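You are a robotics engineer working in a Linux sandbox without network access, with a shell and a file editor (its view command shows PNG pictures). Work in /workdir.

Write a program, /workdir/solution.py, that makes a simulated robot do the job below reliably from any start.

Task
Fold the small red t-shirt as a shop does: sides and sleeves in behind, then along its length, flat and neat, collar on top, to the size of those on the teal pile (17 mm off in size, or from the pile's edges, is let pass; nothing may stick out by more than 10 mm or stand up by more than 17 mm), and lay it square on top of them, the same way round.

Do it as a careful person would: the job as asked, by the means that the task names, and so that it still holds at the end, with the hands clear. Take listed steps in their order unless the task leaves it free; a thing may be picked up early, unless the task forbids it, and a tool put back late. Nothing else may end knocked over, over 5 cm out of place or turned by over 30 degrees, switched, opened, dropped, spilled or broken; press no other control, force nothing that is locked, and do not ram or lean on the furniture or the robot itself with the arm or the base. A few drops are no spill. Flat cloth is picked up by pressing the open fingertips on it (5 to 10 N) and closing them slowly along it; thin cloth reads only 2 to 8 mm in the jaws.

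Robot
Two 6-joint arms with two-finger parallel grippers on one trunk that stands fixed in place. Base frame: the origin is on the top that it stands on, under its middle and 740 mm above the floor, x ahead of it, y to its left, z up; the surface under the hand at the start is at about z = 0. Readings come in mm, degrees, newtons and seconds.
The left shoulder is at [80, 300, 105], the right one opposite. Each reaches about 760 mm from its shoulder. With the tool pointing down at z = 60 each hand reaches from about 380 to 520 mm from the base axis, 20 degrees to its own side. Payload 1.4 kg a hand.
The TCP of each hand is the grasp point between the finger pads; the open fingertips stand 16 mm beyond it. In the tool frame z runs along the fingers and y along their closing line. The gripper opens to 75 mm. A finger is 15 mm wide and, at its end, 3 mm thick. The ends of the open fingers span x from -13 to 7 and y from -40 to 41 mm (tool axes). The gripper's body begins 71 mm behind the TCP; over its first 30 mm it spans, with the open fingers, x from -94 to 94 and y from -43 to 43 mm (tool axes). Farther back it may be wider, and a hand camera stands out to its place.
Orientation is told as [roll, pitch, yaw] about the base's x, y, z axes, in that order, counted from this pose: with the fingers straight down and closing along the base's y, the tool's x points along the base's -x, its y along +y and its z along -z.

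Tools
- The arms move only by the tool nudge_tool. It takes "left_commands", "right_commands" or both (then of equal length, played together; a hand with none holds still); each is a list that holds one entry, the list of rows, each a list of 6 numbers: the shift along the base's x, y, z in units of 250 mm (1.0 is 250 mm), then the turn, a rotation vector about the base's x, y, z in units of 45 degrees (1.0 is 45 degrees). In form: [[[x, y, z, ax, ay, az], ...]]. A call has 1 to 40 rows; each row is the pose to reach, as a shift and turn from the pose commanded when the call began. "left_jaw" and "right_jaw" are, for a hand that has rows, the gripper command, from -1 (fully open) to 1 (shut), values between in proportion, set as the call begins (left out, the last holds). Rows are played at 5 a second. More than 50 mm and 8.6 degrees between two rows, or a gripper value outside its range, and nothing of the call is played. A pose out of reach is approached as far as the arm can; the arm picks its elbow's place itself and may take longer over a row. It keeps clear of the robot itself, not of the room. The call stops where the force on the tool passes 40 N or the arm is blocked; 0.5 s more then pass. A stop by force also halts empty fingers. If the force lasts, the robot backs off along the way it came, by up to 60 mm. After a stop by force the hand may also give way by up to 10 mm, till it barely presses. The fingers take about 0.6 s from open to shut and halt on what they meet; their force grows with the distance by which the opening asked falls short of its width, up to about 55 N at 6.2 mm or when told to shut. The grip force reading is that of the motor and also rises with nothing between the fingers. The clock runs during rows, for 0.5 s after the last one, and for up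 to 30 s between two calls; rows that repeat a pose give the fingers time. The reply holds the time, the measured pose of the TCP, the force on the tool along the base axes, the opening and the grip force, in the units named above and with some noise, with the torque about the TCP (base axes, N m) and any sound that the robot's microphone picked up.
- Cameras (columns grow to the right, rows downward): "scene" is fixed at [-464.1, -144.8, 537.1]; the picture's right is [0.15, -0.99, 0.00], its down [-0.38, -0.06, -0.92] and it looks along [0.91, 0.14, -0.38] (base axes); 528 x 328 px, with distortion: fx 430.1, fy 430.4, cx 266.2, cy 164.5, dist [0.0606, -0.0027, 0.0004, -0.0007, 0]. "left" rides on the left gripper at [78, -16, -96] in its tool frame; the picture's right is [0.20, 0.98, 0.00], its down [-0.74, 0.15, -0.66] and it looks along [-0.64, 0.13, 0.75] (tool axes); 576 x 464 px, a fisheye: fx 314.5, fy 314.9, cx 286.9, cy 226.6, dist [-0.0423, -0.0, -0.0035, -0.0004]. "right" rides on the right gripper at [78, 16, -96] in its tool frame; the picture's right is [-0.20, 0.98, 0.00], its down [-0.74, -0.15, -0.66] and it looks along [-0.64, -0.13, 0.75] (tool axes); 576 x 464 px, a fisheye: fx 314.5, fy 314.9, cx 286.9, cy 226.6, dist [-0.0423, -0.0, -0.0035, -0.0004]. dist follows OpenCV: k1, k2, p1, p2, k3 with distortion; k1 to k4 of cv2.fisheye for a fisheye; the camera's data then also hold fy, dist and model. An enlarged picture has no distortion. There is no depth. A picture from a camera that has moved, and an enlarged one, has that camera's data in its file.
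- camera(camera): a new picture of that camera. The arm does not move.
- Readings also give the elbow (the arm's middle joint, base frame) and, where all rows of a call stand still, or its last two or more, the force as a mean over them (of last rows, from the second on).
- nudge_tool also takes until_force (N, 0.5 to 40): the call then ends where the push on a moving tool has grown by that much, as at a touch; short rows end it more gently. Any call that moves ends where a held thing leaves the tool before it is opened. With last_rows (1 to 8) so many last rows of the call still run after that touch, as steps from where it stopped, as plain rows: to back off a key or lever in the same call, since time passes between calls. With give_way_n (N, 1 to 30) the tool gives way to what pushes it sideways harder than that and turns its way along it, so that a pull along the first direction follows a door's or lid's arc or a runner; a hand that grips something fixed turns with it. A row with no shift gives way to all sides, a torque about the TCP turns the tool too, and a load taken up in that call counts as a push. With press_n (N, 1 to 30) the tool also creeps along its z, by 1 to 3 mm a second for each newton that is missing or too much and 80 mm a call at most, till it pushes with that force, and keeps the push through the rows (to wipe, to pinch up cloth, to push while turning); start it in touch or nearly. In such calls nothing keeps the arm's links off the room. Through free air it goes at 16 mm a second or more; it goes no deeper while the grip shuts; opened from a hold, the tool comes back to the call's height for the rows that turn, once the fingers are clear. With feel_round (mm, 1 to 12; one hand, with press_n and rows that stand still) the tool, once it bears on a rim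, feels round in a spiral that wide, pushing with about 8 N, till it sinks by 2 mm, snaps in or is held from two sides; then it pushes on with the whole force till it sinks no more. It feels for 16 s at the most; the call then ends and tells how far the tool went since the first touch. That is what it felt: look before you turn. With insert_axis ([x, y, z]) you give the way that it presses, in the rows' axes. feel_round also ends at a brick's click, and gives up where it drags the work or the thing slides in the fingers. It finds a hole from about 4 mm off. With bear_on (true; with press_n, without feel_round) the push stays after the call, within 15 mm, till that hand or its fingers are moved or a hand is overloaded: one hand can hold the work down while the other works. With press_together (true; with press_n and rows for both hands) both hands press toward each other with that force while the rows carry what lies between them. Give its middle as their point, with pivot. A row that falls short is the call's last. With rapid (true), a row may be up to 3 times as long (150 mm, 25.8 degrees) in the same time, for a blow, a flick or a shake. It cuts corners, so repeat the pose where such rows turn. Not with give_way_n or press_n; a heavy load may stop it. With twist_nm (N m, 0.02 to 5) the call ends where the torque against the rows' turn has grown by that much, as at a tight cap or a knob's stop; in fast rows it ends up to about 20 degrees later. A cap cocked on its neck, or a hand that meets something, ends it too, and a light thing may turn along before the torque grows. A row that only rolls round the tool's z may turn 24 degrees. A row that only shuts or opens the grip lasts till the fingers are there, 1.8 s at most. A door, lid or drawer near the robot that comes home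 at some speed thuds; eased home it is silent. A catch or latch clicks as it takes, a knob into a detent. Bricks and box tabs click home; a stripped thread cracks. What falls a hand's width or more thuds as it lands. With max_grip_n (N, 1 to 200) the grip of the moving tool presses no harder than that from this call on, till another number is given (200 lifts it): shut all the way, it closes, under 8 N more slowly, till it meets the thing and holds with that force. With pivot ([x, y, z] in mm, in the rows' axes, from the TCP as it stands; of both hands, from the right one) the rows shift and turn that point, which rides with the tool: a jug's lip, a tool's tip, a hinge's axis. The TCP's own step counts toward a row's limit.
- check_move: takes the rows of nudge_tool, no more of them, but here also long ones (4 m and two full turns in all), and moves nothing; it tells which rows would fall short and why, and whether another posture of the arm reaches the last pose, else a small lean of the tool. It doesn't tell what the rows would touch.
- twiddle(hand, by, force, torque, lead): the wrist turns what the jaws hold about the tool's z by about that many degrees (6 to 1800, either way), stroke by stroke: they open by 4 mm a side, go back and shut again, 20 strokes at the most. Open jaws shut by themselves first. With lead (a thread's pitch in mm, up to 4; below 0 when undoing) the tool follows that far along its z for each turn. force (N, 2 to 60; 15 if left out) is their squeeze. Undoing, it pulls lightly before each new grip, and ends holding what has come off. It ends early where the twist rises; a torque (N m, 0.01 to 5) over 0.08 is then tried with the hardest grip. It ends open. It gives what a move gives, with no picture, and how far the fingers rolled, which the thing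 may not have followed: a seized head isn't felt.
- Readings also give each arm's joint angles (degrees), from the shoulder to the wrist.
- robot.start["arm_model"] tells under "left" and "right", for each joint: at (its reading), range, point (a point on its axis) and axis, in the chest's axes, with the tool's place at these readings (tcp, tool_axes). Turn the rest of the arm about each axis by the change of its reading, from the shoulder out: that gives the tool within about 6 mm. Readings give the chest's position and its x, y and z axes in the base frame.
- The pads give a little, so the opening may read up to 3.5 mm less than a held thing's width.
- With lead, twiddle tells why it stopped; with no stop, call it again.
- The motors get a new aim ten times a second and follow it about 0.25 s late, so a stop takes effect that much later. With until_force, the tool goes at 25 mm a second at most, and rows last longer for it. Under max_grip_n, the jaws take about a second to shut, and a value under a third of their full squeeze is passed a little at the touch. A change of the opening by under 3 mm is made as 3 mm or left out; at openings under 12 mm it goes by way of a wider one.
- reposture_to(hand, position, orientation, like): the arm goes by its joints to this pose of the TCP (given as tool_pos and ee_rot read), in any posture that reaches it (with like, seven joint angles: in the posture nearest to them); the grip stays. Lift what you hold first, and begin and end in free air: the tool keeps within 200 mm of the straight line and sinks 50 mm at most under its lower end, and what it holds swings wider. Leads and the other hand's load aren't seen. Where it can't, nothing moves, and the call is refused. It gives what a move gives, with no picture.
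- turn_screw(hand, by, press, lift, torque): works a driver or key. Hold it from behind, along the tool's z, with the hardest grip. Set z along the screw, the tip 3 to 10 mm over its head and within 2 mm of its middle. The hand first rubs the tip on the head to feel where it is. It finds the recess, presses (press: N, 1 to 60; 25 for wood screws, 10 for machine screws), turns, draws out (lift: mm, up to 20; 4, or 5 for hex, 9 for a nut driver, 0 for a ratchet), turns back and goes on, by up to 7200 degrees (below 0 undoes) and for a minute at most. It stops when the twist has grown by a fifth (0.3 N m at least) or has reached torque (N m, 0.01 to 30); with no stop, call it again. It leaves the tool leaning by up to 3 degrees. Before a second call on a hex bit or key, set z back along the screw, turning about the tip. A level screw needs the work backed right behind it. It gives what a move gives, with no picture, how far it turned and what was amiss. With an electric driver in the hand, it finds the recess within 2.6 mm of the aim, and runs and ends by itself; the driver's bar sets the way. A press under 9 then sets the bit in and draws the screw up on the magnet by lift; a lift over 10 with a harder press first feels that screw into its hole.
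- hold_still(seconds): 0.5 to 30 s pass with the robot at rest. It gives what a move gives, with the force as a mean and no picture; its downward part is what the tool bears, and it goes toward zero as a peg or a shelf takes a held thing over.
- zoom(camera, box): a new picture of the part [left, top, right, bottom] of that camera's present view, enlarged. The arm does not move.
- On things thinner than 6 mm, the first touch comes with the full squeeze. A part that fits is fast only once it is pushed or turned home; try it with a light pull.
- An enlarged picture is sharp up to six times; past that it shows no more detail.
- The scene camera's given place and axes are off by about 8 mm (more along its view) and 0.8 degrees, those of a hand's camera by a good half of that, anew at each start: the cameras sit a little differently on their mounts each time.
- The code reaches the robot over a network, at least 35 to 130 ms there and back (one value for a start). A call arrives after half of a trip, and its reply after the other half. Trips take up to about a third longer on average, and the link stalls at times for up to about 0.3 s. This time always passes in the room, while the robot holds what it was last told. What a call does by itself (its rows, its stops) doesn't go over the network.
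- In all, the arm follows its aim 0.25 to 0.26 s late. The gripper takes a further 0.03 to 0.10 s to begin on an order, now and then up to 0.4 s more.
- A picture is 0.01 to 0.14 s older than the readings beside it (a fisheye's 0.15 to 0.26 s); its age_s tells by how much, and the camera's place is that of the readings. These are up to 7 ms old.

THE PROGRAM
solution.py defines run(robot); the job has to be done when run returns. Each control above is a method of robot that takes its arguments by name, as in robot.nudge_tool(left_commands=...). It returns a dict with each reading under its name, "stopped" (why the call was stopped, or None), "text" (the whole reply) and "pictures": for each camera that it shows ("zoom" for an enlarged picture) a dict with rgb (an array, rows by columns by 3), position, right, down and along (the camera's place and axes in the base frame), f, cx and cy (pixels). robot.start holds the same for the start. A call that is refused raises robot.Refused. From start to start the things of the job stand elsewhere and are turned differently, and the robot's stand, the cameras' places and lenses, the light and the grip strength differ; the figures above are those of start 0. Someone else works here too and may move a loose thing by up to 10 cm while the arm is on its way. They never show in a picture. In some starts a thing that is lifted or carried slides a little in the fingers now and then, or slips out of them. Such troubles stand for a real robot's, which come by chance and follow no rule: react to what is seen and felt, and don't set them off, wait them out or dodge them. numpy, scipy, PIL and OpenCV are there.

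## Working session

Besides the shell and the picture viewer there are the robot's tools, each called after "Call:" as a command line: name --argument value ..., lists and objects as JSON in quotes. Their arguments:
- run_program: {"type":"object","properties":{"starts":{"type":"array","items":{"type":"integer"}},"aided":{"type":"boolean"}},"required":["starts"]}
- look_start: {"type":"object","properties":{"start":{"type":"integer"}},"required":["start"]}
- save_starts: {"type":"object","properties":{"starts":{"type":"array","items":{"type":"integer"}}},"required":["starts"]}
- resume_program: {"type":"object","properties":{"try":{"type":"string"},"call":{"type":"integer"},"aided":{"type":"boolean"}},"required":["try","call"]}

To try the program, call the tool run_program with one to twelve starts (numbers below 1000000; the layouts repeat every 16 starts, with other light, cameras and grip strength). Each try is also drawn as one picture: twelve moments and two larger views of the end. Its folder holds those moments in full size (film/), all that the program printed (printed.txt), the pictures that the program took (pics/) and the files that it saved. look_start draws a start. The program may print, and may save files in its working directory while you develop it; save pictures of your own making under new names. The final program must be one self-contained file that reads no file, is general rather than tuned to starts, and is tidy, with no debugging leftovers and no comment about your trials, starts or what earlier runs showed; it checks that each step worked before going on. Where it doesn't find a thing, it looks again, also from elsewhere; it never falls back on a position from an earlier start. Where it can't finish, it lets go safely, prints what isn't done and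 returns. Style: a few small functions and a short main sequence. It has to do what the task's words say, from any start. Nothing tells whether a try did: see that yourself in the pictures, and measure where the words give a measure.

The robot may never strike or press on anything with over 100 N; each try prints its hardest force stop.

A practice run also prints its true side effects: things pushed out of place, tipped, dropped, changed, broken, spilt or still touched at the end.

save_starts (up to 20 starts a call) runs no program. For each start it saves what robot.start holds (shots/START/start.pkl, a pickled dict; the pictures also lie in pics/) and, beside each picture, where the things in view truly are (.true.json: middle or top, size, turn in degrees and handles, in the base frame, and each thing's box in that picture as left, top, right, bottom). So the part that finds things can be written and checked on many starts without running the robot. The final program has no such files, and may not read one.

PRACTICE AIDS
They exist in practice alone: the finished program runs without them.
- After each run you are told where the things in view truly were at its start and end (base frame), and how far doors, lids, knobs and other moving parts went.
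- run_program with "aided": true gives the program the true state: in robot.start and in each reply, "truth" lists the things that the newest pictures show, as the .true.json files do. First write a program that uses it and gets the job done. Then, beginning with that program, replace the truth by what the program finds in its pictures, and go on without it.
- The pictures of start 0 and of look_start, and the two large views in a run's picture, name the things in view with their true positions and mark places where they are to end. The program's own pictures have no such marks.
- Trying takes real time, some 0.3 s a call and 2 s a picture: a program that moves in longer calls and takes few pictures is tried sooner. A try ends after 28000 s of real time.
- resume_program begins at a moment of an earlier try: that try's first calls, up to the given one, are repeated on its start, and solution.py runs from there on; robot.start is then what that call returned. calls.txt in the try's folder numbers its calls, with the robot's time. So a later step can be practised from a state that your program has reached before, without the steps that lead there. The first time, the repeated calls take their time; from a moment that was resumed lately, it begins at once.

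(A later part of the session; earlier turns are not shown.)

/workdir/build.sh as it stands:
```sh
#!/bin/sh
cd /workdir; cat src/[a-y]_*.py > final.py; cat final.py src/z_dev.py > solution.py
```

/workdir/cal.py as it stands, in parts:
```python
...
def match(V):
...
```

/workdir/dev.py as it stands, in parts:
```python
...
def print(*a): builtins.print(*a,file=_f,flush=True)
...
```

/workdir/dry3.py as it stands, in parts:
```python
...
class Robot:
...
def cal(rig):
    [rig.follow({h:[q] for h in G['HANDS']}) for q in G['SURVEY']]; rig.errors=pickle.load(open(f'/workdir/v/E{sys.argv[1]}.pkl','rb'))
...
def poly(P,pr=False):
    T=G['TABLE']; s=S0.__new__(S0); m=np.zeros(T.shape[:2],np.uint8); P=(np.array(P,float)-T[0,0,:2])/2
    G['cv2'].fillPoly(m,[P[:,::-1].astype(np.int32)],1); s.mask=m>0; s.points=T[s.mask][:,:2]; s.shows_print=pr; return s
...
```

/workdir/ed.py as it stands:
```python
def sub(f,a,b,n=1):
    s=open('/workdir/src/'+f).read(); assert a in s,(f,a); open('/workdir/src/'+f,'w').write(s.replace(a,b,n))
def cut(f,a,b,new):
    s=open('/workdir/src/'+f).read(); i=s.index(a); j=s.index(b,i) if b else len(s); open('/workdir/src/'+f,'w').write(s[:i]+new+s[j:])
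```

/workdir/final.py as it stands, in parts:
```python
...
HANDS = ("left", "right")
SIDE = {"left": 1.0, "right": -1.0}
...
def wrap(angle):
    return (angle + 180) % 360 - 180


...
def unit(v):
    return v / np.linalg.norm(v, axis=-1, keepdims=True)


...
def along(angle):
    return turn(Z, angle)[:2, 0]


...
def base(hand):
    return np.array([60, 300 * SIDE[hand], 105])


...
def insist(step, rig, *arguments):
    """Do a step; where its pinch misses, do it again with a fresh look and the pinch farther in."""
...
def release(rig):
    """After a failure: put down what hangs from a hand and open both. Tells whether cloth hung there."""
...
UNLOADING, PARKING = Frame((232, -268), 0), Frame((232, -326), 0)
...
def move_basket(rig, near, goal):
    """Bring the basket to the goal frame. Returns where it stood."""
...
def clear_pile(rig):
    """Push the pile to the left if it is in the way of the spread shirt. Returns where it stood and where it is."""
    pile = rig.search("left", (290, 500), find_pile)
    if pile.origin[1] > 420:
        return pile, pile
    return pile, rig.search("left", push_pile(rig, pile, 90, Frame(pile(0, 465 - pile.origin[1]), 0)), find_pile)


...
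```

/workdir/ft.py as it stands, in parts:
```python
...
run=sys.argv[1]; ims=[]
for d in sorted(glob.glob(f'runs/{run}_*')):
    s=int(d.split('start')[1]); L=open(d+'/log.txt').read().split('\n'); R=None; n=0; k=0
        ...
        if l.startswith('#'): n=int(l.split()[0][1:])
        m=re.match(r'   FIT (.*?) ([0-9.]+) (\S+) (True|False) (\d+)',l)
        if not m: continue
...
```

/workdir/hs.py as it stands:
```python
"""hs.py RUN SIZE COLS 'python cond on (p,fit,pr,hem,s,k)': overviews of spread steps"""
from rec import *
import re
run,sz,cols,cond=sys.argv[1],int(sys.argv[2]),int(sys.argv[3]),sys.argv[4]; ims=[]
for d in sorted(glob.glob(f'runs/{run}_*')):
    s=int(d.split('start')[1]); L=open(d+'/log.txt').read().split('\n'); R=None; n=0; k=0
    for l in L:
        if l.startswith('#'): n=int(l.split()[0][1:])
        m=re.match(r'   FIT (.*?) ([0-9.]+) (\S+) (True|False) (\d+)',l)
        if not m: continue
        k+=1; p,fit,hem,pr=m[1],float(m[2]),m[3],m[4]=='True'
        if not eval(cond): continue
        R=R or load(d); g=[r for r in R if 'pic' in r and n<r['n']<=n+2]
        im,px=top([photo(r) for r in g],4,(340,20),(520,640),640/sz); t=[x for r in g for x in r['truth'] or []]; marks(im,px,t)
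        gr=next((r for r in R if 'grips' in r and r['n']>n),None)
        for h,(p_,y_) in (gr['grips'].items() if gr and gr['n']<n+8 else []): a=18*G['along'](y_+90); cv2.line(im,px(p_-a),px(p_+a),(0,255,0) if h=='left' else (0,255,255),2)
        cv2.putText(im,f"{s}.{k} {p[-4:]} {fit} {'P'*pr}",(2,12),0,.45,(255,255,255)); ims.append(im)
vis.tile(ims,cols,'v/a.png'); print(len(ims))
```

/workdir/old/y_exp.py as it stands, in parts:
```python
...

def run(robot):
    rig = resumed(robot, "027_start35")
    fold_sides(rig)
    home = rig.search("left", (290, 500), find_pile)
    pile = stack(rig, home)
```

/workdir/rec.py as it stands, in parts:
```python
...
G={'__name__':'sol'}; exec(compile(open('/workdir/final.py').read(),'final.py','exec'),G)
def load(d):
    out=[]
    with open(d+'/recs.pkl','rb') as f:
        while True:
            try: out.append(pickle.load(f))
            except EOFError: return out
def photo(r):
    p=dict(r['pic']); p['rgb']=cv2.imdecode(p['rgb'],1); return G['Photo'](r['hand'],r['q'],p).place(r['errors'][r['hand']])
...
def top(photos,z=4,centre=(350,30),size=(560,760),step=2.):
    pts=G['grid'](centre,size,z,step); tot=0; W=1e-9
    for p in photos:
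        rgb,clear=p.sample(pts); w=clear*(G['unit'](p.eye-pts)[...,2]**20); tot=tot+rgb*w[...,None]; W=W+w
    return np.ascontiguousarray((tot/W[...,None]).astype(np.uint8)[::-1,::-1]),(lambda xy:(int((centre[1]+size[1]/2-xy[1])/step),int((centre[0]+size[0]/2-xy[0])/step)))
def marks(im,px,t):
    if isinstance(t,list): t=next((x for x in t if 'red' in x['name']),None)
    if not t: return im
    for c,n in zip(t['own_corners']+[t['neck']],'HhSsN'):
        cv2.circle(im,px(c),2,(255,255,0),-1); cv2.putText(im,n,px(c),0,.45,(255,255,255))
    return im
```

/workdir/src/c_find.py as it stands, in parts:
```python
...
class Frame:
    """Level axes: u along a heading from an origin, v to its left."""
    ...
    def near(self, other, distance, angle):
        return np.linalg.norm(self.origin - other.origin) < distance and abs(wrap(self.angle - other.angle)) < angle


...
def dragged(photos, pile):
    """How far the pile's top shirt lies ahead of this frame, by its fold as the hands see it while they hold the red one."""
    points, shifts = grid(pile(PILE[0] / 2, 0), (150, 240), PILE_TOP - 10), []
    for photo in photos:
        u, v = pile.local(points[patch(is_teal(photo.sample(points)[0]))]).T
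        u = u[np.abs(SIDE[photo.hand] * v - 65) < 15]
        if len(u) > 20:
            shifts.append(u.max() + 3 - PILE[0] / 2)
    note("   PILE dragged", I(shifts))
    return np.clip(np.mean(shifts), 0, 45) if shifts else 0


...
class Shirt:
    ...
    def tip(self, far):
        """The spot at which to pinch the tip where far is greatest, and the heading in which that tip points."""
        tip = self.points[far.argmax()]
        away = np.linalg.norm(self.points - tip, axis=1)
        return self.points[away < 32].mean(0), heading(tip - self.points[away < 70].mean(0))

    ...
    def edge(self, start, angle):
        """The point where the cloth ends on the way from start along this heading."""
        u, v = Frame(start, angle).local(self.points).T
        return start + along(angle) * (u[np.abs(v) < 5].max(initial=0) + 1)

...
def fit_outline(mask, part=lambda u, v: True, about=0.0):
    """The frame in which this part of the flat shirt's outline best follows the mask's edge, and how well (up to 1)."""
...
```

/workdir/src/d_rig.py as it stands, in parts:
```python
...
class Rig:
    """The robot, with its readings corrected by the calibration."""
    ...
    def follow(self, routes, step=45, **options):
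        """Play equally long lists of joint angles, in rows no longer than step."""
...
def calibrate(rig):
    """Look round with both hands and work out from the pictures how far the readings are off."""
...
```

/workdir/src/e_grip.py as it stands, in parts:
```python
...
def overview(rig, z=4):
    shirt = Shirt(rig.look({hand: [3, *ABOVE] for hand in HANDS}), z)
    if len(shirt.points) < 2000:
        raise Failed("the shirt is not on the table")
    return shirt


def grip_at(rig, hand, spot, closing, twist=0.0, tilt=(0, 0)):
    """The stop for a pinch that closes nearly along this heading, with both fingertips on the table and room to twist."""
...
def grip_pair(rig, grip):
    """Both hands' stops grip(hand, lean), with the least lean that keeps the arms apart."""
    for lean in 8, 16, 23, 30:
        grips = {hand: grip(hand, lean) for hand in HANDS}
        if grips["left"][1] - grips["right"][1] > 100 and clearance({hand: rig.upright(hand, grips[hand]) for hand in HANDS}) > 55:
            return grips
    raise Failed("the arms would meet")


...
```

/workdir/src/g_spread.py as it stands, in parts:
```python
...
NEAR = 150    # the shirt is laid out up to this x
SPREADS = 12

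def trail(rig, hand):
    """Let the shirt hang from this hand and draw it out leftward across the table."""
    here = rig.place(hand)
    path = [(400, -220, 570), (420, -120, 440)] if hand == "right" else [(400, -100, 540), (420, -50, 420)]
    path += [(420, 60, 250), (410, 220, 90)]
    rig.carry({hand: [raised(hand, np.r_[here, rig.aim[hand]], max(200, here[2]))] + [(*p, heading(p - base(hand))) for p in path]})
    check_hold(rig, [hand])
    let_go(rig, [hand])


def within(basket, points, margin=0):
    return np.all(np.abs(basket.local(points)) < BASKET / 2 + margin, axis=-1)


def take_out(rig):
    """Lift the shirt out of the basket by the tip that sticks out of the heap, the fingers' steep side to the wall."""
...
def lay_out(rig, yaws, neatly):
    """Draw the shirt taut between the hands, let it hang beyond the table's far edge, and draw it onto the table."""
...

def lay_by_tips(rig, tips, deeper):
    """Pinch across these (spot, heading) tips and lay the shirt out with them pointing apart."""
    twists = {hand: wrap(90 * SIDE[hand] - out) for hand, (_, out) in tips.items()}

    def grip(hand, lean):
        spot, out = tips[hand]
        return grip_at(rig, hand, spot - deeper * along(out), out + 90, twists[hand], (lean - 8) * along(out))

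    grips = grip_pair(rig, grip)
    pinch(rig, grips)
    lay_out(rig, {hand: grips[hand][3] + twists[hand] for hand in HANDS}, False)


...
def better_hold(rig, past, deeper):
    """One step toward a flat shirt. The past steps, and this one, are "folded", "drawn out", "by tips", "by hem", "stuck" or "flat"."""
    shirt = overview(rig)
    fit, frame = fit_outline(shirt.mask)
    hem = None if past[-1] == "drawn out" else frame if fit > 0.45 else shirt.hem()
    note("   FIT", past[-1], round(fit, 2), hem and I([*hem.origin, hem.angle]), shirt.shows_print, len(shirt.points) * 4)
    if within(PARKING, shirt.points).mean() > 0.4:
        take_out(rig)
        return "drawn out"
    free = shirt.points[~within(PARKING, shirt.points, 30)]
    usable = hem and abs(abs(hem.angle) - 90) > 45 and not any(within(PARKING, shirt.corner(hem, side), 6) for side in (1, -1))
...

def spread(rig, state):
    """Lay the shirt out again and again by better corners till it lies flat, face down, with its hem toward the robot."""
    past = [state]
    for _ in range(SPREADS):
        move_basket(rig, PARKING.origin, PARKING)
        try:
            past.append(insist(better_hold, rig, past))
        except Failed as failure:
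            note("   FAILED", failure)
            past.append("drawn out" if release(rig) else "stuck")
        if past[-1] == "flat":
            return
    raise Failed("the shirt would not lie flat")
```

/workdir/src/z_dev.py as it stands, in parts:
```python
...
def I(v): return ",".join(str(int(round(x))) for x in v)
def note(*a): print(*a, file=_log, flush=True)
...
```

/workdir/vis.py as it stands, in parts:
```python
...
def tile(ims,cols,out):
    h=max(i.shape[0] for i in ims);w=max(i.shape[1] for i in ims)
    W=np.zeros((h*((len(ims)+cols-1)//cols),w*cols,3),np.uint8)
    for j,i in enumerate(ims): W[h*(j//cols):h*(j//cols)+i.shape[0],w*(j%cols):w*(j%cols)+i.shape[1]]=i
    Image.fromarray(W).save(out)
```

```bash
cd /workdir && python3 hs.py 037 330 6 "(s==121 and k in (1,2,3,4,8,9,12,13)) or (s==113 and k in (1,2)) or (s==115 and k==3) or (s==122 and k==14)"; grep -n 'pinch\|MISSED' runs/037_start121/log.txt | grep 'lay_by_tips' | grep 'n=1 ' | cut -c1-220 | head -8
```

```text
12
85:#98 t=167 real 29/699 fold/spread/insist/better_hold/lay_by_tips/pinch/pinch n=1 | l 432,314,12 -1,0,88 F0,1,8 w0.0 g36 | r 423,-77,16 -2,-2,81 F1,1,7 w4.6 g50 
86:#99 t=168 real 14/713 fold/spread/insist/better_hold/lay_by_tips/pinch/pinch/let_go/let_go n=1 | l 442,314,14 -4,0,88 F2,0,1 w39.9 g0 | r 421,-77,14 -2,-2,82 F0,-1,5 w39.5 g0 
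97:#108 t=187 real 13/793 fold/spread/insist/better_hold/lay_by_tips/pinch/pinch n=1 | l 439,305,13 -1,0,90 F2,1,0 w0.0 g0 | r 425,-72,18 -1,-1,70 F-1,0,1 w6.7 g16 stopped in row 1 (left hand): the force on the tool pass
99:#109 t=188 real 10/803 fold/spread/insist/better_hold/lay_by_tips/pinch/pinch/let_go/let_go n=1 | l 438,306,13 -1,0,90 F-1,-1,1 w39.9 g0 | r 425,-72,18 -1,-1,70 F-2,-2,0 w39.9 g0 
111:#119 t=212 real 60/942 fold/spread/insist/better_hold/lay_by_tips/pinch/pinch n=1 | l 436,298,12 -1,0,89 F0,1,8 w0.6 g50 | r 430,-68,13 -2,-2,64 F1,2,8 w7.1 g26 
112:#120 t=214 real 15/957 fold/spread/insist/better_hold/lay_by_tips/pinch/pinch/let_go/let_go n=1 | l 442,297,13 -2,0,89 F-4,0,-1 w39.7 g0 | r 429,-66,13 -2,-3,64 F-4,-4,7 w39.9 g0 
207:#201 t=360 real 157/1995 fold/spread/insist/better_hold/lay_by_tips/pinch/pinch n=1 | l 422,293,12 -1,0,100 F-1,0,9 w0.0 g39 | r 444,-47,14 -2,-1,113 F1,2,9 w6.7 g7 
208:#202 t=362 real 53/2048 fold/spread/insist/better_hold/lay_by_tips/pinch/pinch/let_go/let_go n=1 | l 406,290,15 3,0,100 F-2,0,4 w39.7 g0 | r 452,-44,15 -4,-1,113 F0,0,6 w39.7 g0 
```

View /workdir/v/a.png

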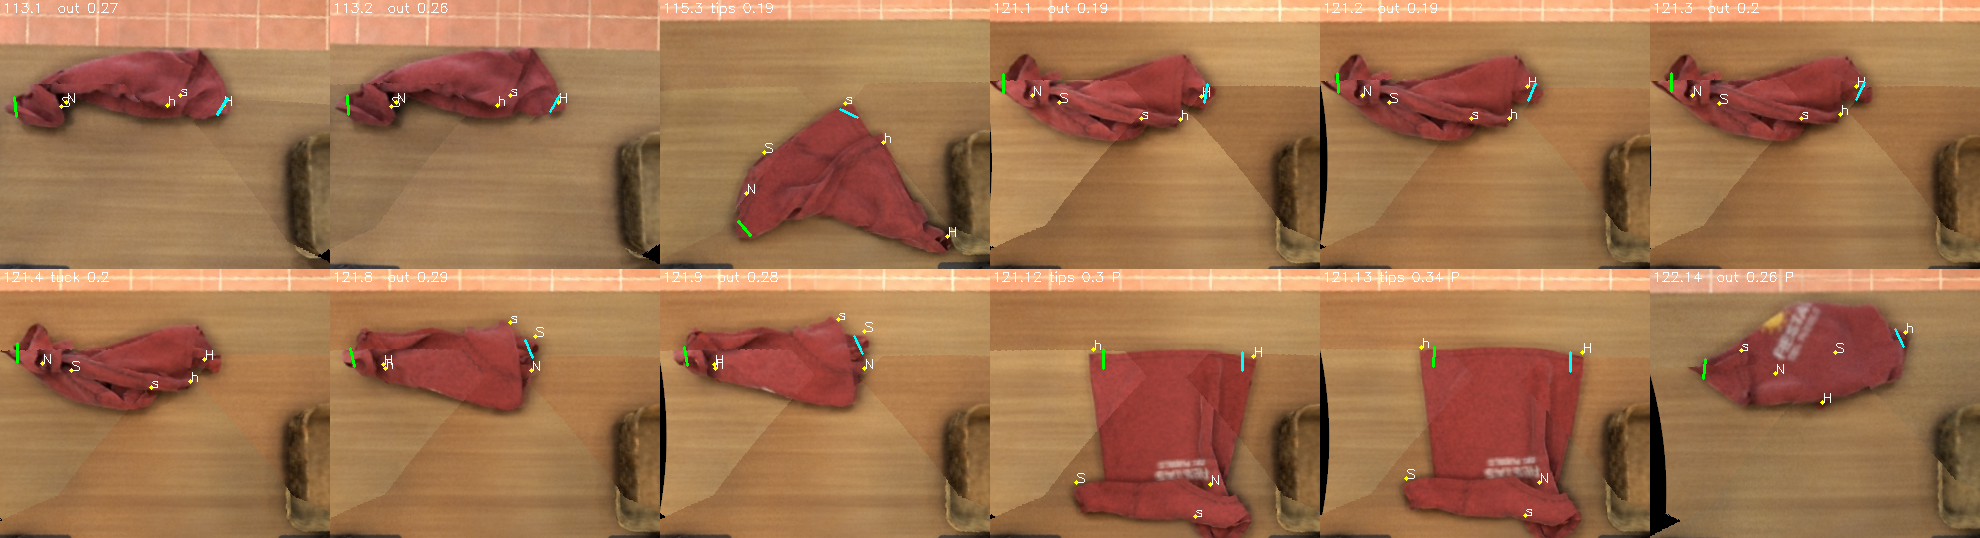

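```bash
cd /workdir && cat ed.py && cat > e1.py <<'EOF'
from ed import *
f='src/g_spread.py'
sub(f,'SPREADS = 12','SPREADS = 24')
sub(f,'path += [(420, 60, 250), (410, 220, 90)]','path += [(420, 45, 250), (410, 195, 80)]')
cut(f,'def lay_by_tips','def spread(', '''def tip_grip(rig, hand, tip, deeper, twist=0.0, lean=0):
    """The stop for a pinch across this (spot, heading) tip, kept away from the arm's own base."""
    spot, out = tip
    reach = spot - 3 * deeper * along(out) - base(hand)[:2]
    return grip_at(rig, hand, base(hand)[:2] + unit(reach) * max(np.linalg.norm(reach), 185), out + 90, twist, lean * along(out))


def lay_by_tips(rig, tips, deeper):
    """Pinch across these tips and lay the shirt out with them pointing apart."""
    twists = {hand: wrap(90 * SIDE[hand] - out) for hand, (_, out) in tips.items()}
    grips = grip_pair(rig, lambda hand, lean: tip_grip(rig, hand, tips[hand], deeper, twists[hand], lean - 8))
    pinch(rig, grips)
    lay_out(rig, {hand: grips[hand][3] + twists[hand] for hand in HANDS}, False)


def lay_by_hem(rig, shirt, hem, deeper):
    """Pinch the hem's corners and lay the shirt out from them."""
    facing = 1 if abs(hem.angle) < 90 else -1
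    kind = (_k + HEMS[0]) % 3
    note("   HEMKIND", kind)
    outs = {hand: hem.angle + 135 * facing * SIDE[hand] for hand in HANDS}
    twists = {hand: wrap(120 * SIDE[hand] - outs[hand]) if kind == 2 else wrap(90 - 90 * facing - hem.angle) for hand in HANDS}

    def grip(hand, lean):
        side = facing * SIDE[hand]
        corner = shirt.corner(hem, side)
        if kind == 0:
            spot = shirt.edge(corner + hem.axes @ [40, -(13 + deeper) * side], hem.angle + 180) + hem.axes @ [14 + deeper, 0]
            return grip_at(rig, hand, spot, hem.angle, twists[hand], hem.axes @ [-6, lean * side])
        if kind == 1:
            spot = shirt.edge(corner + hem.axes @ [17 + deeper, -40 * side], hem.angle + 90 * side) + hem.axes @ [0, -(10 + deeper) * side]
            return grip_at(rig, hand, spot, hem.angle + 90, twists[hand], hem.axes @ [0, (lean - 2) * side])
        return grip_at(rig, hand, corner - (17 + 2 * deeper) * along(outs[hand]), outs[hand] + 90, twists[hand], (lean - 8) * along(outs[hand]))

    grips = grip_pair(rig, grip)
    pinch(rig, grips, (36, 28, 44)[kind] + 2 * deeper)
    HEMS[0] += 1
    lay_out(rig, {hand: grips[hand][3] + twists[hand] for hand in HANDS}, True)


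HEMS = [0]


def draw_out(rig, shirt, hand, bearing, deeper):
    """Lift the shirt by its outermost tip toward this bearing, so that it untwists, and draw it out leftward."""
    pinch(rig, {hand: tip_grip(rig, hand, shirt.tip(shirt.points @ along(bearing)), deeper)})
    trail(rig, hand)


def next_tips(shirt, last):
    """The tips for the hands: the ends of a shirt that is drawn out; after that, the left one again and the one that hung lowest."""
    if last == "drawn out":
        longest = max(range(45, 136, 5), key=lambda angle: np.ptp(shirt.points @ along(angle)))
        return {hand: shirt.tip(SIDE[hand] * shirt.points @ along(longest)) for hand in HANDS}
    left = shirt.tip(shirt.points @ along(125))
    lowest = (shirt.tip(shirt.points @ along(bearing)) for bearing in range(0, -91, -15))
    return {"left": left, "right": next((tip for tip in lowest if tip[0][1] < left[0][1] - 40), left)}


def better_hold(rig, past, deeper):
    """One step toward a flat shirt. The past steps, and this one, are "folded", "drawn out", "by tips", "by hem", "stuck" or "flat"."""
    shirt, last = overview(rig), past[-1]
    if within(PARKING, shirt.points).mean() > 0.4:
        take_out(rig)
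        return "drawn out"
    fit, frame = fit_outline(shirt.mask)
    is_open, hem = last != "drawn out" and fit > 0.45, shirt.hem()
    body = fit_outline(shirt.mask, lambda u, v: u < 240)[0] if is_open else 0
    note("   FIT", last, round(fit, 2), hem and I([*hem.origin, hem.angle]), shirt.shows_print, len(shirt.points) * 4, "body", round(body, 2))
    shirt.points = shirt.points[~within(PARKING, shirt.points, 30)]
    if is_open and shirt.shows_print:
        draw_out(rig, shirt, "right", -50, deeper)
    elif body > 0.845 and frame.near(Frame((NEAR - 8, 0), 0), 35, 8):
        return "flat"
    elif last == "stuck" and past.count("stuck") % 2 == 0:
        draw_out(rig, shirt, "right", -100, deeper)
    elif last in ("folded", "stuck"):
        draw_out(rig, shirt, "left", 50, deeper)
    elif is_open and past[-2:] == 2 * ["by hem"]:
        lay_by_tips(rig, {hand: shirt.tip(shirt.points @ along(55 * SIDE[hand])) for hand in HANDS}, deeper)
        return "by tips"
    elif is_open or (last != "drawn out" and fit > 0.27 and hem and abs(hem.angle) > 145):
        lay_by_hem(rig, shirt, frame if is_open else hem, deeper)
        return "by hem"
    elif last == "by hem" or past[-4:] == 4 * ["by tips"]:
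        draw_out(rig, shirt, "left", 100, deeper)
    else:
        lay_by_tips(rig, next_tips(shirt, last), deeper)
        return "by tips"
    return "drawn out"


''')
sub('src/e_grip.py','''if grips["left"][1] - grips["right"][1] > 100 and clearance''','''if grips["left"][1] > grips["right"][1] + 20 and clearance''')
sub('src/c_find.py','''    return np.clip(np.mean(shifts), 0, 45) if shifts else 0''','''    shifts = [shift for shift in shifts if shift > -8]
    return np.clip(np.mean(shifts), 0, 45) if shifts else 0''')
EOF
PYTHONPATH=. python3 e1.py && ./build.sh && cat > rp.py <<'EOF'
"""replay spread decisions on recorded overviews: rp.py RUN SIZE COLS cond"""
from rec import *
import re
run,sz,cols,cond=sys.argv[1],int(sys.argv[2]),int(sys.argv[3]),sys.argv[4]; ims=[]
G['note']=lambda *a:None; G['I']=lambda v:''
class Done(Exception): pass
def pinch(rig,grips,*a): raise Done(grips)
G['pinch']=pinch
class Rob: start={}
for d in sorted(glob.glob(f'runs/{run}_*')):
    s=int(d.split('start')[1]); L=open(d+'/log.txt').read().split('\n'); R=None; n=0; k=0; past=[]
    for l in L:
        if l.startswith('#'): n=int(l.split()[0][1:])
        m=re.match(r'   FIT (.*?) ([0-9.]+) (\S+) (True|False) (\d+)',l)
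        if not m: continue
        k+=1; p,fit,hem,pr=m[1],float(m[2]),m[3],m[4]=='True'; past.append(p)
        if not eval(cond): continue
        R=R or load(d); g=[r for r in R if 'pic' in r and n<r['n']<=n+2]; ph=[photo(r) for r in g]
        im,px=top(ph,4,(340,20),(520,640),640/sz); t=[x for r in g for x in r['truth'] or []]; marks(im,px,t)
        rig=G['Rig'](Rob); rig.errors=g[0]['errors']; G['overview']=lambda rig,z=4:G['Shirt'](ph,z); G['HEMS'][0]=k
        try: res=G['better_hold'](rig,past,0)
        except Done as e:
            import traceback; res=traceback.extract_tb(e.__traceback__)[2].name[-4:]
            for h,st in e.args[0].items(): a=18*G['along'](st[3]+90); cv2.line(im,px(st[:2]-a),px(st[:2]+a),(0,255,0) if h=='left' else (0,255,255),2)
        except G['Failed'] as e: res='FAIL '+str(e)[4:14]
        cv2.putText(im,f"{s}.{k} {p[-4:]} {fit} > {res}",(2,12),0,.42,(255,255,255)); ims.append(im)
vis.tile(ims,cols,'v/a.png'); print(len(ims))
EOF
time python3 rp.py 037 200 10 "p=='by tips'"
```

```text
def sub(f,a,b,n=1):
    s=open('/workdir/src/'+f).read(); assert a in s,(f,a); open('/workdir/src/'+f,'w').write(s.replace(a,b,n))
def cut(f,a,b,new):
    s=open('/workdir/src/'+f).read(); i=s.index(a); j=s.index(b,i) if b else len(s); open('/workdir/src/'+f,'w').write(s[:i]+new+s[j:])Traceback (most recent call last):
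  File "/workdir/e1.py", line 3, in <module>
    sub(f,'SPREADS = 12','SPREADS = 24')
    ~~~^^^^^^^^^^^^^^^^^^^^^^^^^^^^^^^^^
  File "/workdir/ed.py", line 2, in sub
    s=open('/workdir/src/'+f).read(); assert a in s,(f,a); open('/workdir/src/'+f,'w').write(s.replace(a,b,n))
      ~~~~^^^^^^^^^^^^^^^^^^^
FileNotFoundError: [Errno 2] No such file or directory: '/workdir/src/src/g_spread.py'
python3.13: can't open file '/workdir/rp.py': [Errno 2] No such file or directory

real	0m0.041s
user	0m0.025s
sys	0m0.016s
```

View /workdir/v/a.png

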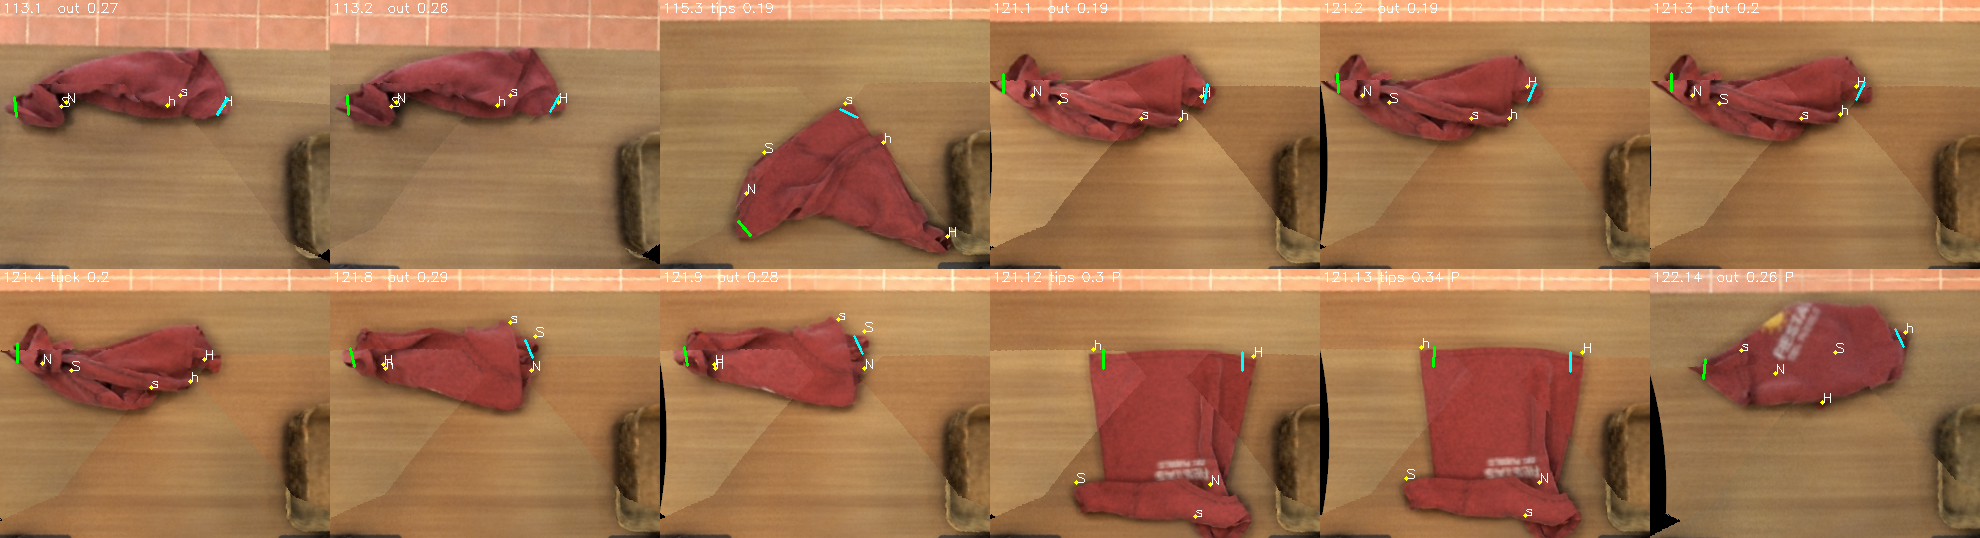

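```bash
cd /workdir && sed -i "s#'src/#'#g" e1.py && PYTHONPATH=. python3 e1.py && ./build.sh; cat > rp.py <<'EOF'
"""replay spread decisions on recorded overviews: rp.py RUN SIZE COLS cond"""
from rec import *
import re
run,sz,cols,cond=sys.argv[1],int(sys.argv[2]),int(sys.argv[3]),sys.argv[4]; ims=[]
G['note']=lambda *a:None; G['I']=lambda v:''
class Done(Exception): pass
def pinch(rig,grips,*a): raise Done(grips)
G['pinch']=pinch
class Rob: start={}
for d in sorted(glob.glob(f'runs/{run}_*')):
    s=int(d.split('start')[1]); L=open(d+'/log.txt').read().split('\n'); R=None; n=0; k=0; past=[]
    for l in L:
        if l.startswith('#'): n=int(l.split()[0][1:])
        m=re.match(r'   FIT (.*?) ([0-9.]+) (\S+) (True|False) (\d+)',l)
        if not m: continue
        k+=1; p,fit,hem,pr=m[1],float(m[2]),m[3],m[4]=='True'; past.append(p)
        if not eval(cond): continue
        R=R or load(d); g=[r for r in R if 'pic' in r and n<r['n']<=n+2]; ph=[photo(r) for r in g]
        im,px=top(ph,4,(340,20),(520,640),640/sz); t=[x for r in g for x in r['truth'] or []]; marks(im,px,t)
        rig=G['Rig'](Rob); rig.errors=g[0]['errors']; G['overview']=lambda rig,z=4:G['Shirt'](ph,z); G.get('HEMS',[0])[0]=k
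        try: res=G['better_hold'](rig,past,0)
        except Done as e:
            import traceback; res=traceback.extract_tb(e.__traceback__)[2].name[-4:]
            for h,st in e.args[0].items(): a=18*G['along'](st[3]+90); cv2.line(im,px(st[:2]-a),px(st[:2]+a),(0,255,0) if h=='left' else (0,255,255),2)
        except G['Failed'] as e: res='FAIL '+str(e)[4:14]
        cv2.putText(im,f"{s}.{k} {p[-4:]} {fit} > {res}",(2,12),0,.42,(255,255,255)); ims.append(im)
vis.tile(ims,cols,'v/a.png'); print(len(ims))
EOF
time python3 rp.py 037 200 10 "p=='by tips'"
```

```text
72
real	1m5.735s
user	1m11.069s
sys	0m3.854s
```

View /workdir/v/a.png

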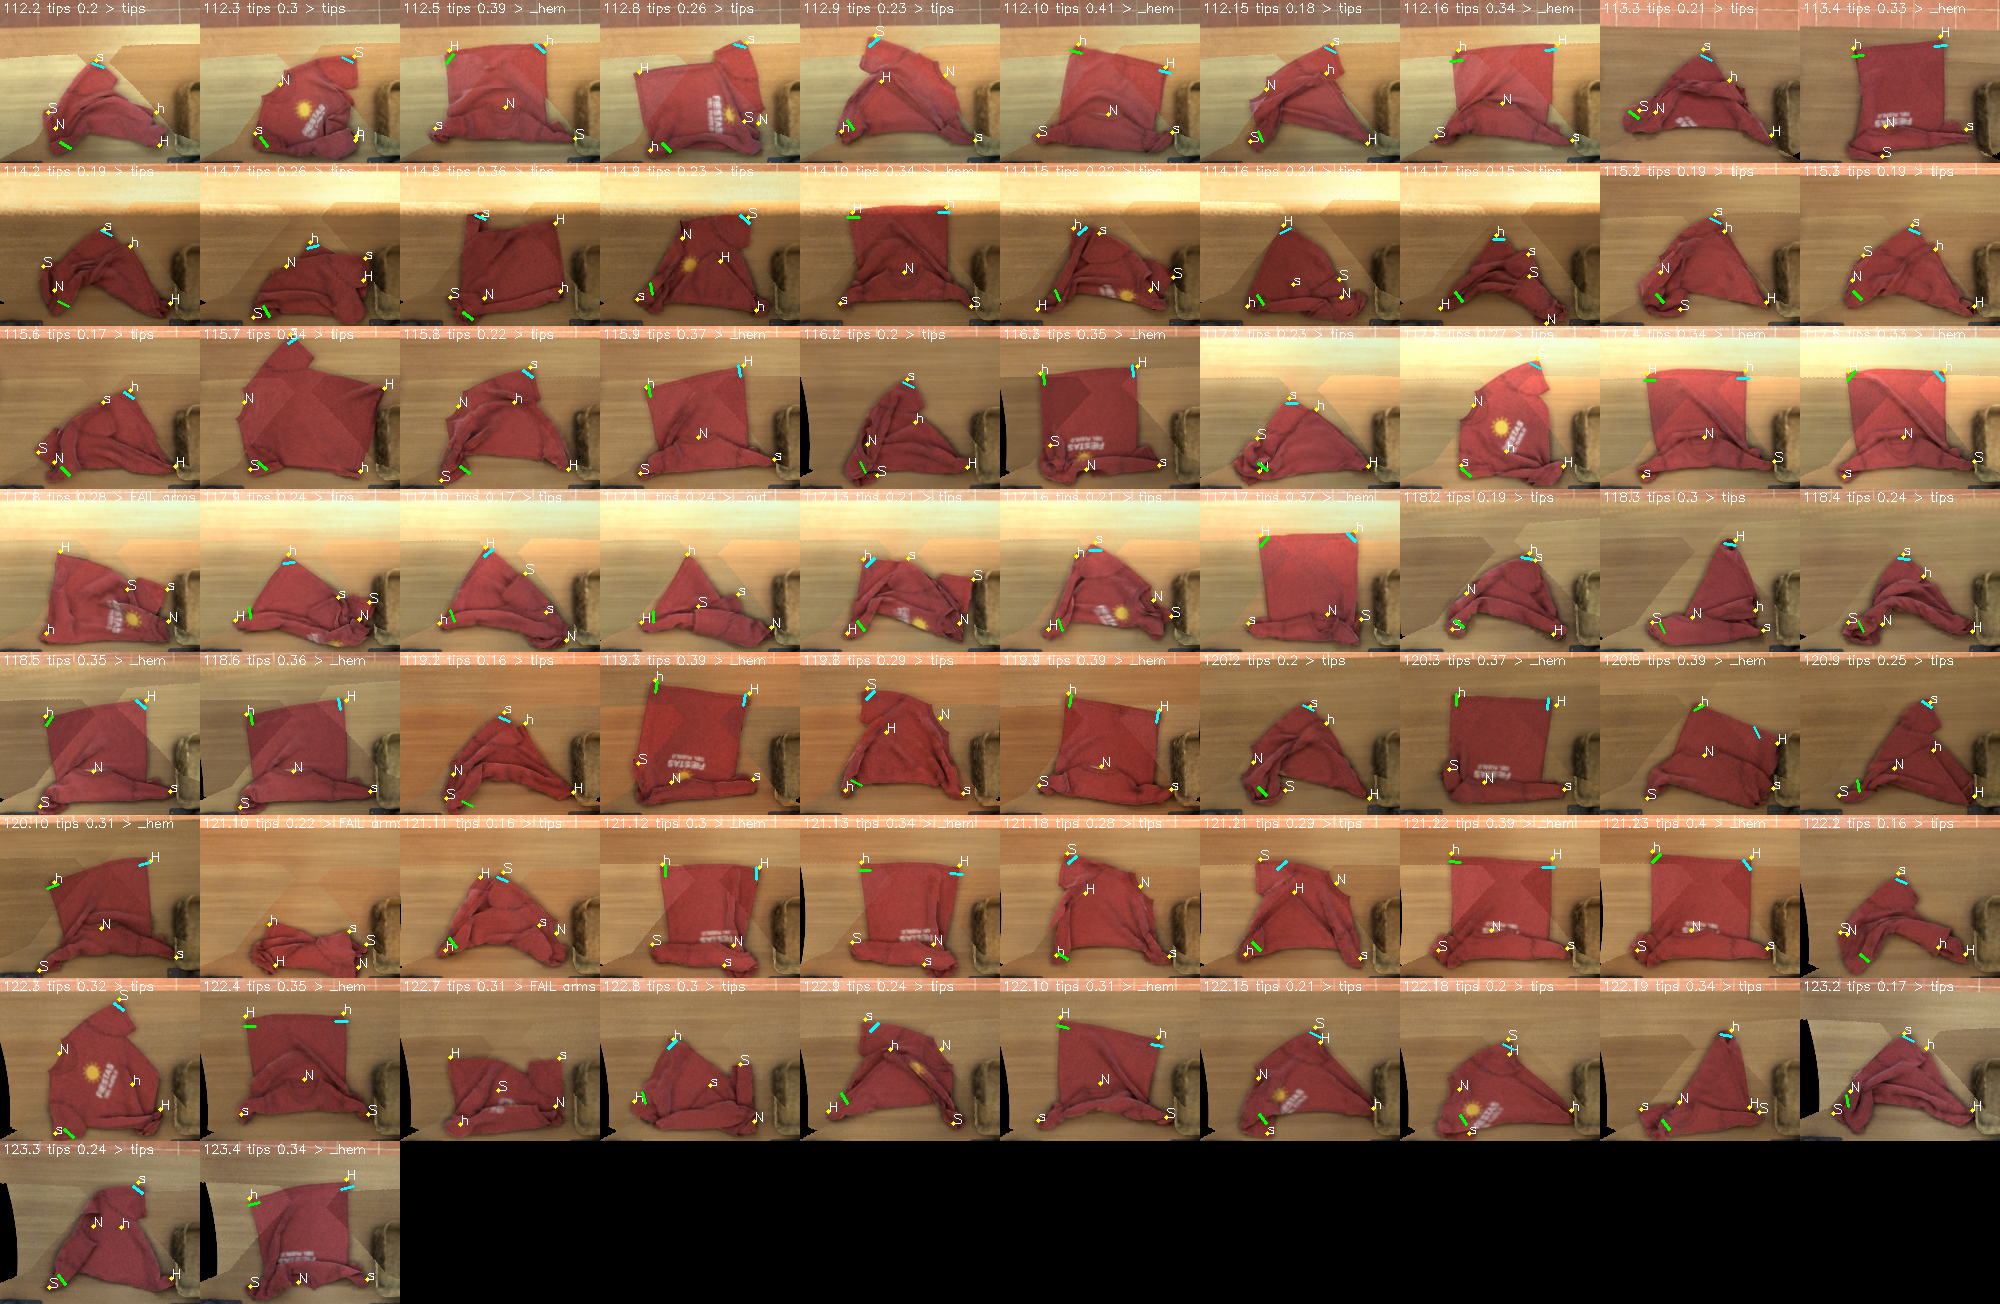

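```bash
cd /workdir && cat > e2.py <<'EOF'
from ed import *
f='g_spread.py'
sub(f,'''    elif last == "by hem" or past[-4:] == 4 * ["by tips"]:
        draw_out(rig, shirt, "left", 100, deeper)''','''    elif last == "by hem" or past[-3:] == 3 * ["by tips"]:
        draw_out(rig, shirt, "left", 10, deeper)''')
open('/workdir/src/y_exp.py','w').write('''

def run(robot):
    global CAP
    CAP = 3700
    rig = Rig(robot)
    calibrate(rig)
    move_basket(rig, (330, -170), UNLOADING)
    clear_pile(rig)
    take_out(rig)
    state = "drawn out"
    for n in range(9):
        spread(rig, state)
        note("   FLAT")
        def again(rig, deeper):
            shirt = overview(rig)
            if _k % 4 == 3 and n == 0:
                draw_out(rig, shirt, "right", -50, deeper)
                return "drawn out"
            lay_by_tips(rig, {hand: shirt.tip(shirt.points @ along(55 * SIDE[hand])) for hand in HANDS}, deeper)
            return "by tips"
        try:
            state = insist(again, rig)
        except Failed as failure:
            note("   FAILED", failure)
            state = "drawn out" if release(rig) else "stuck"
''')
EOF
PYTHONPATH=. python3 e2.py && ./build.sh && cat dry3.py | head -70
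```

```text
"""kinematic dry run with recorded pictures: checks reach, row limits and sim time"""
import sys,os,pickle,numpy as np
os.makedirs('/tmp/dry%s_start0'%sys.argv[2],exist_ok=True); src=open('/workdir/solution.py').read(); os.chdir('/tmp/dry%s_start0'%sys.argv[2])
if os.path.exists('recs.pkl'): os.remove('recs.pkl')
G={'__name__':'sol'}; exec(compile(src,'solution.py','exec'),G); G['SCENE']=False
sys.path.insert(0,'/workdir'); import base0
L=pickle.load(open('/workdir/runs/012_start0/log.pkl','rb'))
class Robot:
    Refused=RuntimeError
    def __init__(s):
        s.start=pickle.load(open('/workdir/shots/0/start.pkl','rb')); s.q={h:np.delete(s.start[h+'_joint angles'],2) for h in G['HANDS']}; s.w={h:75 for h in s.q}; s.t=0
    def nudge_tool(s,**k):
        P={}
        for h in s.q:
            if h+'_jaw' in k: s.w[h]=max(4,(1-k[h+'_jaw'])*37.5)
            if h+'_commands' in k:
                rows=np.array(k[h+'_commands'][0]); p0,R0=base0.fk(h,s.q[h]); pp,RR=p0,R0; P[h]=[]
                for r in rows:
                    p=p0+r[:3]*250; R=G['Rotation'].from_rotvec(r[3:]*45,degrees=True).as_matrix()@R0
                    if np.linalg.norm(p-pp)>(150 if k.get('rapid') else 50) or np.degrees(G['Rotation'].from_matrix(R@RR.T).magnitude())>(25.8 if k.get('rapid') else 8.6): G['note']('  !!row too long')
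                    if base0.margin(h,p,R)<0: G['note']('  !!limit',h,p.round())
                    pp,RR=p,R; P[h].append(base0.ik(h,p,R))
                    if p[2]<10: G['note']('  !!low',h,p.round())
                s.q[h]=base0.ik(h,pp,RR) if not(abs(p0[0]-560)<25 and p0[2]>380 and len(rows)<3 and abs(p0[1])>(140 if len(SH)==10 else 235)) else s.q[h]
        n=len(next(iter(P.values())))
        def sp(h,q):
            _,J,p,R=G['chain'](h,q); return np.array([J[2],J[3],J[4],J[4]+R@[0,0,36],p,(J[1]+J[2])/2,(J[2]+J[3])/2])
        rr=np.array([85,64,70,70,38,50,47])
        d=min((np.linalg.norm(sp('left',P['left'][i] if 'left' in P else s.q['left'])[:,None]-sp('right',P['right'][i] if 'right' in P else s.q['right']),axis=2)-rr-rr[:,None]).min() for i in range(n))
        if d<38: G['note']('  !!gap',round(d),G['_where'](),*[G['I'](base0.fk(h,s.q[h])[0]) for h in s.q])
        for h in P:
            for q in P[h]:
                _,J,p,R=G['chain'](h,q); B=p+np.array([[a,b,c] for a in np.linspace(-94,94,9) for b in(-43,0,43) for c in(-71,-101)])@R.T
                if np.hypot(B[:,0],B[:,1]).min()<38: G['note']('  !!pole',h,round(np.hypot(B[:,0],B[:,1]).min()),G['_where']()); break
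        s.t+=n*.2+.6; r=dict(time=s.t,stopped=None,text='time')
        for h in s.q:
            p,R=base0.fk(h,s.q[h]); r.update({h+'_tool_pos':list(p),h+'_ee_rot':list(base0.rpy(R)),h+'_force':[0,0,0],h+'_width':s.w[h],h+'_grip_force':50*(s.w[h]<5),h+'_joint angles':list(np.insert(s.q[h],2,0))})
        return r
    def camera(s,camera):
        e=min((e for e in L[:22] if e['cam']==camera),key=lambda e:np.abs(np.delete(e[camera+'_joint angles'],2)-s.q[camera]).sum())
        p=dict(e['pic']); p0,R0=base0.fk(camera,np.delete(e[camera+'_joint angles'],2)); p1,R1=base0.fk(camera,s.q[camera]); D=R1@R0.T
        p['position']=p1+D@(p['position']-p0)
        for k in ('right','down','along'): p[k]=D@p[k]
        return dict(pictures={camera:p})
def cal(rig):
    [rig.follow({h:[q] for h in G['HANDS']}) for q in G['SURVEY']]; rig.errors=pickle.load(open(f'/workdir/v/E{sys.argv[1]}.pkl','rb'))
G['calibrate']=cal


S0=G['Shirt']; F=G['Frame']
def poly(P,pr=False):
    T=G['TABLE']; s=S0.__new__(S0); m=np.zeros(T.shape[:2],np.uint8); P=(np.array(P,float)-T[0,0,:2])/2
    G['cv2'].fillPoly(m,[P[:,::-1].astype(np.int32)],1); s.mask=m>0; s.points=T[s.mask][:,:2]; s.shows_print=pr; return s
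O=G['OUTLINE']+[138,0]
f=lambda lo,hi,dx=0:np.c_[O[:,0]+dx,np.clip(O[:,1],lo,hi)]
def g(l,r,dx=0):
    P=O.copy(); P[0,1]=l; P[-1,1]=r; return P+[dx,0]
R=lambda a,b,w:poly([(a,w),(b,w),(b,-w),(a,-w)])
SH=[poly([(400,250),(380,0),(420,-230),(470,0)]),poly([(125,170),(125,-150),(390,-70),(430,10)]),poly([(120,180),(120,-160),(200,-160),(480,-160),(480,160),(200,160)]),poly(O)]
SH+=[poly(O),poly(O),poly(g(88,-160)),poly(f(-300,88)),poly(f(-300,88)),poly(f(-88,88)),poly(f(-88,88,-60)),poly(f(-88,88,-60))]
if os.environ.get('WAY'): G['V']['way']=os.environ['WAY']
SH+=[R(60,284,95)]*2
if os.environ.get('PILE'): SH=SH[-2:]
def ov(rig,z=4):
    rig.follow({h:[[3,*G['ABOVE']]] for h in G['HANDS']},jaws=75); return SH.pop(0)
G['overview']=ov
G['Rig'].photo=lambda s,h:None
_p=np.load('/workdir/v/piles.npy')[int(sys.argv[2])%16]; W=dict(pile=F(_p[:2],_p[2]),basket=F(*[((279,-267),9),((387,-124),-31),((317,-182),35),((339,-111),-23)][int(sys.argv[2])%4]))
G['find_pile']=lambda ph,*a:W['pile']; G['find_basket']=lambda ph:W['basket']
_pp,_sb=G['push_pile'],G['slide_basket']
```

```bash
cd /workdir && python3 - <<'EOF'
s=open('dry3.py').read(); i=s.index("SH=[poly([(400,250)")
open('dry4.py','w').write(s[:i]+'''
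SH=[0]*10
G['Rig'].photo=lambda s,h:None
rig=G['Rig'](Robot()); cal(rig)
for kind in range(3):
  for name,sh,fr in (('F',poly([(120,180),(120,-160),(200,-160),(490,-150),(480,160),(200,160)]),F((485,0),180)),('F2',poly([(120,180),(120,-160),(200,-160),(400,-150),(470,160),(200,160)]),F((435,0),167)),('N',poly(O),F((138,0),0))):
    G['HEMS'][0]=kind; rig.follow({h:[[3,*G['ABOVE']]] for h in G['HANDS']},jaws=75); G['note']('====',kind,name)
    try: G['lay_by_hem'](rig,sh,fr,0)
    except G['Failed'] as e: G['note']('!!FAILED',e)
for l in open('log.txt'):
    if '====' in l or '!!' in l and '!!low' not in l: print(l.rstrip()[:150])
    elif 'pinch/pinch n=1' in l or 'lay_out/let_go/let_go n=1' in l: print('   ',l[l.index('|'):].rstrip())
''')
EOF
python3 dry4.py 8 0 | uniq -c
```

```text
      1 ==== 0 F
      1     | l 468,148,26 -6,-8,-90 F0,0,0 w4.0 g50 | r 478,-138,26 10,-5,92 F0,0,0 w4.0 g50
      1     | l 160,141,30 -1,-16,-90 F0,0,0 w40.0 g0 | r 160,-141,30 1,-10,92 F0,0,0 w40.0 g0
      1 ==== 0 F2
      1     | l 456,151,26 -6,-8,-102 F0,0,0 w4.0 g50 | r 392,-136,26 9,-4,79 F0,0,0 w4.0 g50
      1     | l 160,145,30 -1,-14,-90 F0,0,0 w40.0 g0 | r 160,-145,30 1,-8,92 F0,0,0 w40.0 g0
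      1 ==== 0 N
      1     | l 150,148,26 3,-3,-93 F0,0,0 w4.0 g50 | r 150,-148,26 -2,3,94 F0,0,0 w4.0 g50
      1     | l 160,146,30 0,-13,-93 F0,0,0 w40.0 g0 | r 160,-146,30 1,-7,94 F0,0,0 w40.0 g0
      1 ==== 1 F
      1     | l 463,151,65 -7,0,0 F0,0,0 w28.0 g0 | r 473,-141,65 4,2,2 F0,0,0 w28.0 g0
      1     | l 463,152,26 -7,0,0 F0,0,0 w4.0 g50 | r 473,-142,26 3,5,2 F0,0,0 w4.0 g50
      1     | l 160,155,30 -7,1,0 F0,0,0 w40.0 g0 | r 160,-155,30 2,3,2 F0,0,0 w40.0 g0
      1 ==== 1 F2
      1     | l 451,152,65 -7,0,-13 F0,0,0 w28.0 g0 | r 384,-144,65 2,4,-11 F0,0,0 w28.0 g0
      1     | l 451,153,26 -7,0,-13 F0,0,0 w4.0 g50 | r 384,-145,26 2,4,-11 F0,0,0 w4.0 g50
      1     | l 160,150,30 -10,1,0 F0,0,0 w40.0 g0 | r 160,-150,30 5,3,2 F0,0,0 w40.0 g0
      1 ==== 1 N
      1     | l 155,151,65 -6,1,-1 F0,0,0 w28.0 g0 | r 155,-151,65 1,3,2 F0,0,0 w28.0 g0
      1     | l 155,152,26 -6,1,-1 F0,0,0 w4.0 g50 | r 155,-152,26 1,3,2 F0,0,0 w4.0 g50
      1     | l 160,150,30 -11,1,-1 F0,0,0 w40.0 g0 | r 160,-149,30 6,3,2 F0,0,0 w40.0 g0
      1 ==== 2 F
      1     | l 468,148,26 0,0,-134 F0,0,0 w4.0 g50 | r 478,-138,26 6,0,136 F0,0,0 w4.0 g50
      1     | l 160,155,30 -5,7,-60 F0,0,0 w40.0 g0 | r 160,-155,30 4,12,62 F0,0,0 w40.0 g0
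      1 ==== 2 F2
      1     | l 455,151,26 0,0,-134 F0,0,0 w4.0 g50 | r 391,-136,26 6,1,125 F0,0,0 w4.0 g50
      1     | l 160,155,30 -3,7,-47 F0,0,0 w40.0 g0 | r 160,-155,30 4,12,63 F0,0,0 w40.0 g0
      1 ==== 2 N
      1     | l 150,148,26 0,3,-45 F0,0,0 w4.0 g50 | r 150,-148,26 -3,8,46 F0,0,0 w4.0 g50
      1     | l 160,155,30 -5,7,-60 F0,0,0 w40.0 g0 | r 160,-155,30 4,12,61 F0,0,0 w40.0 g0
```

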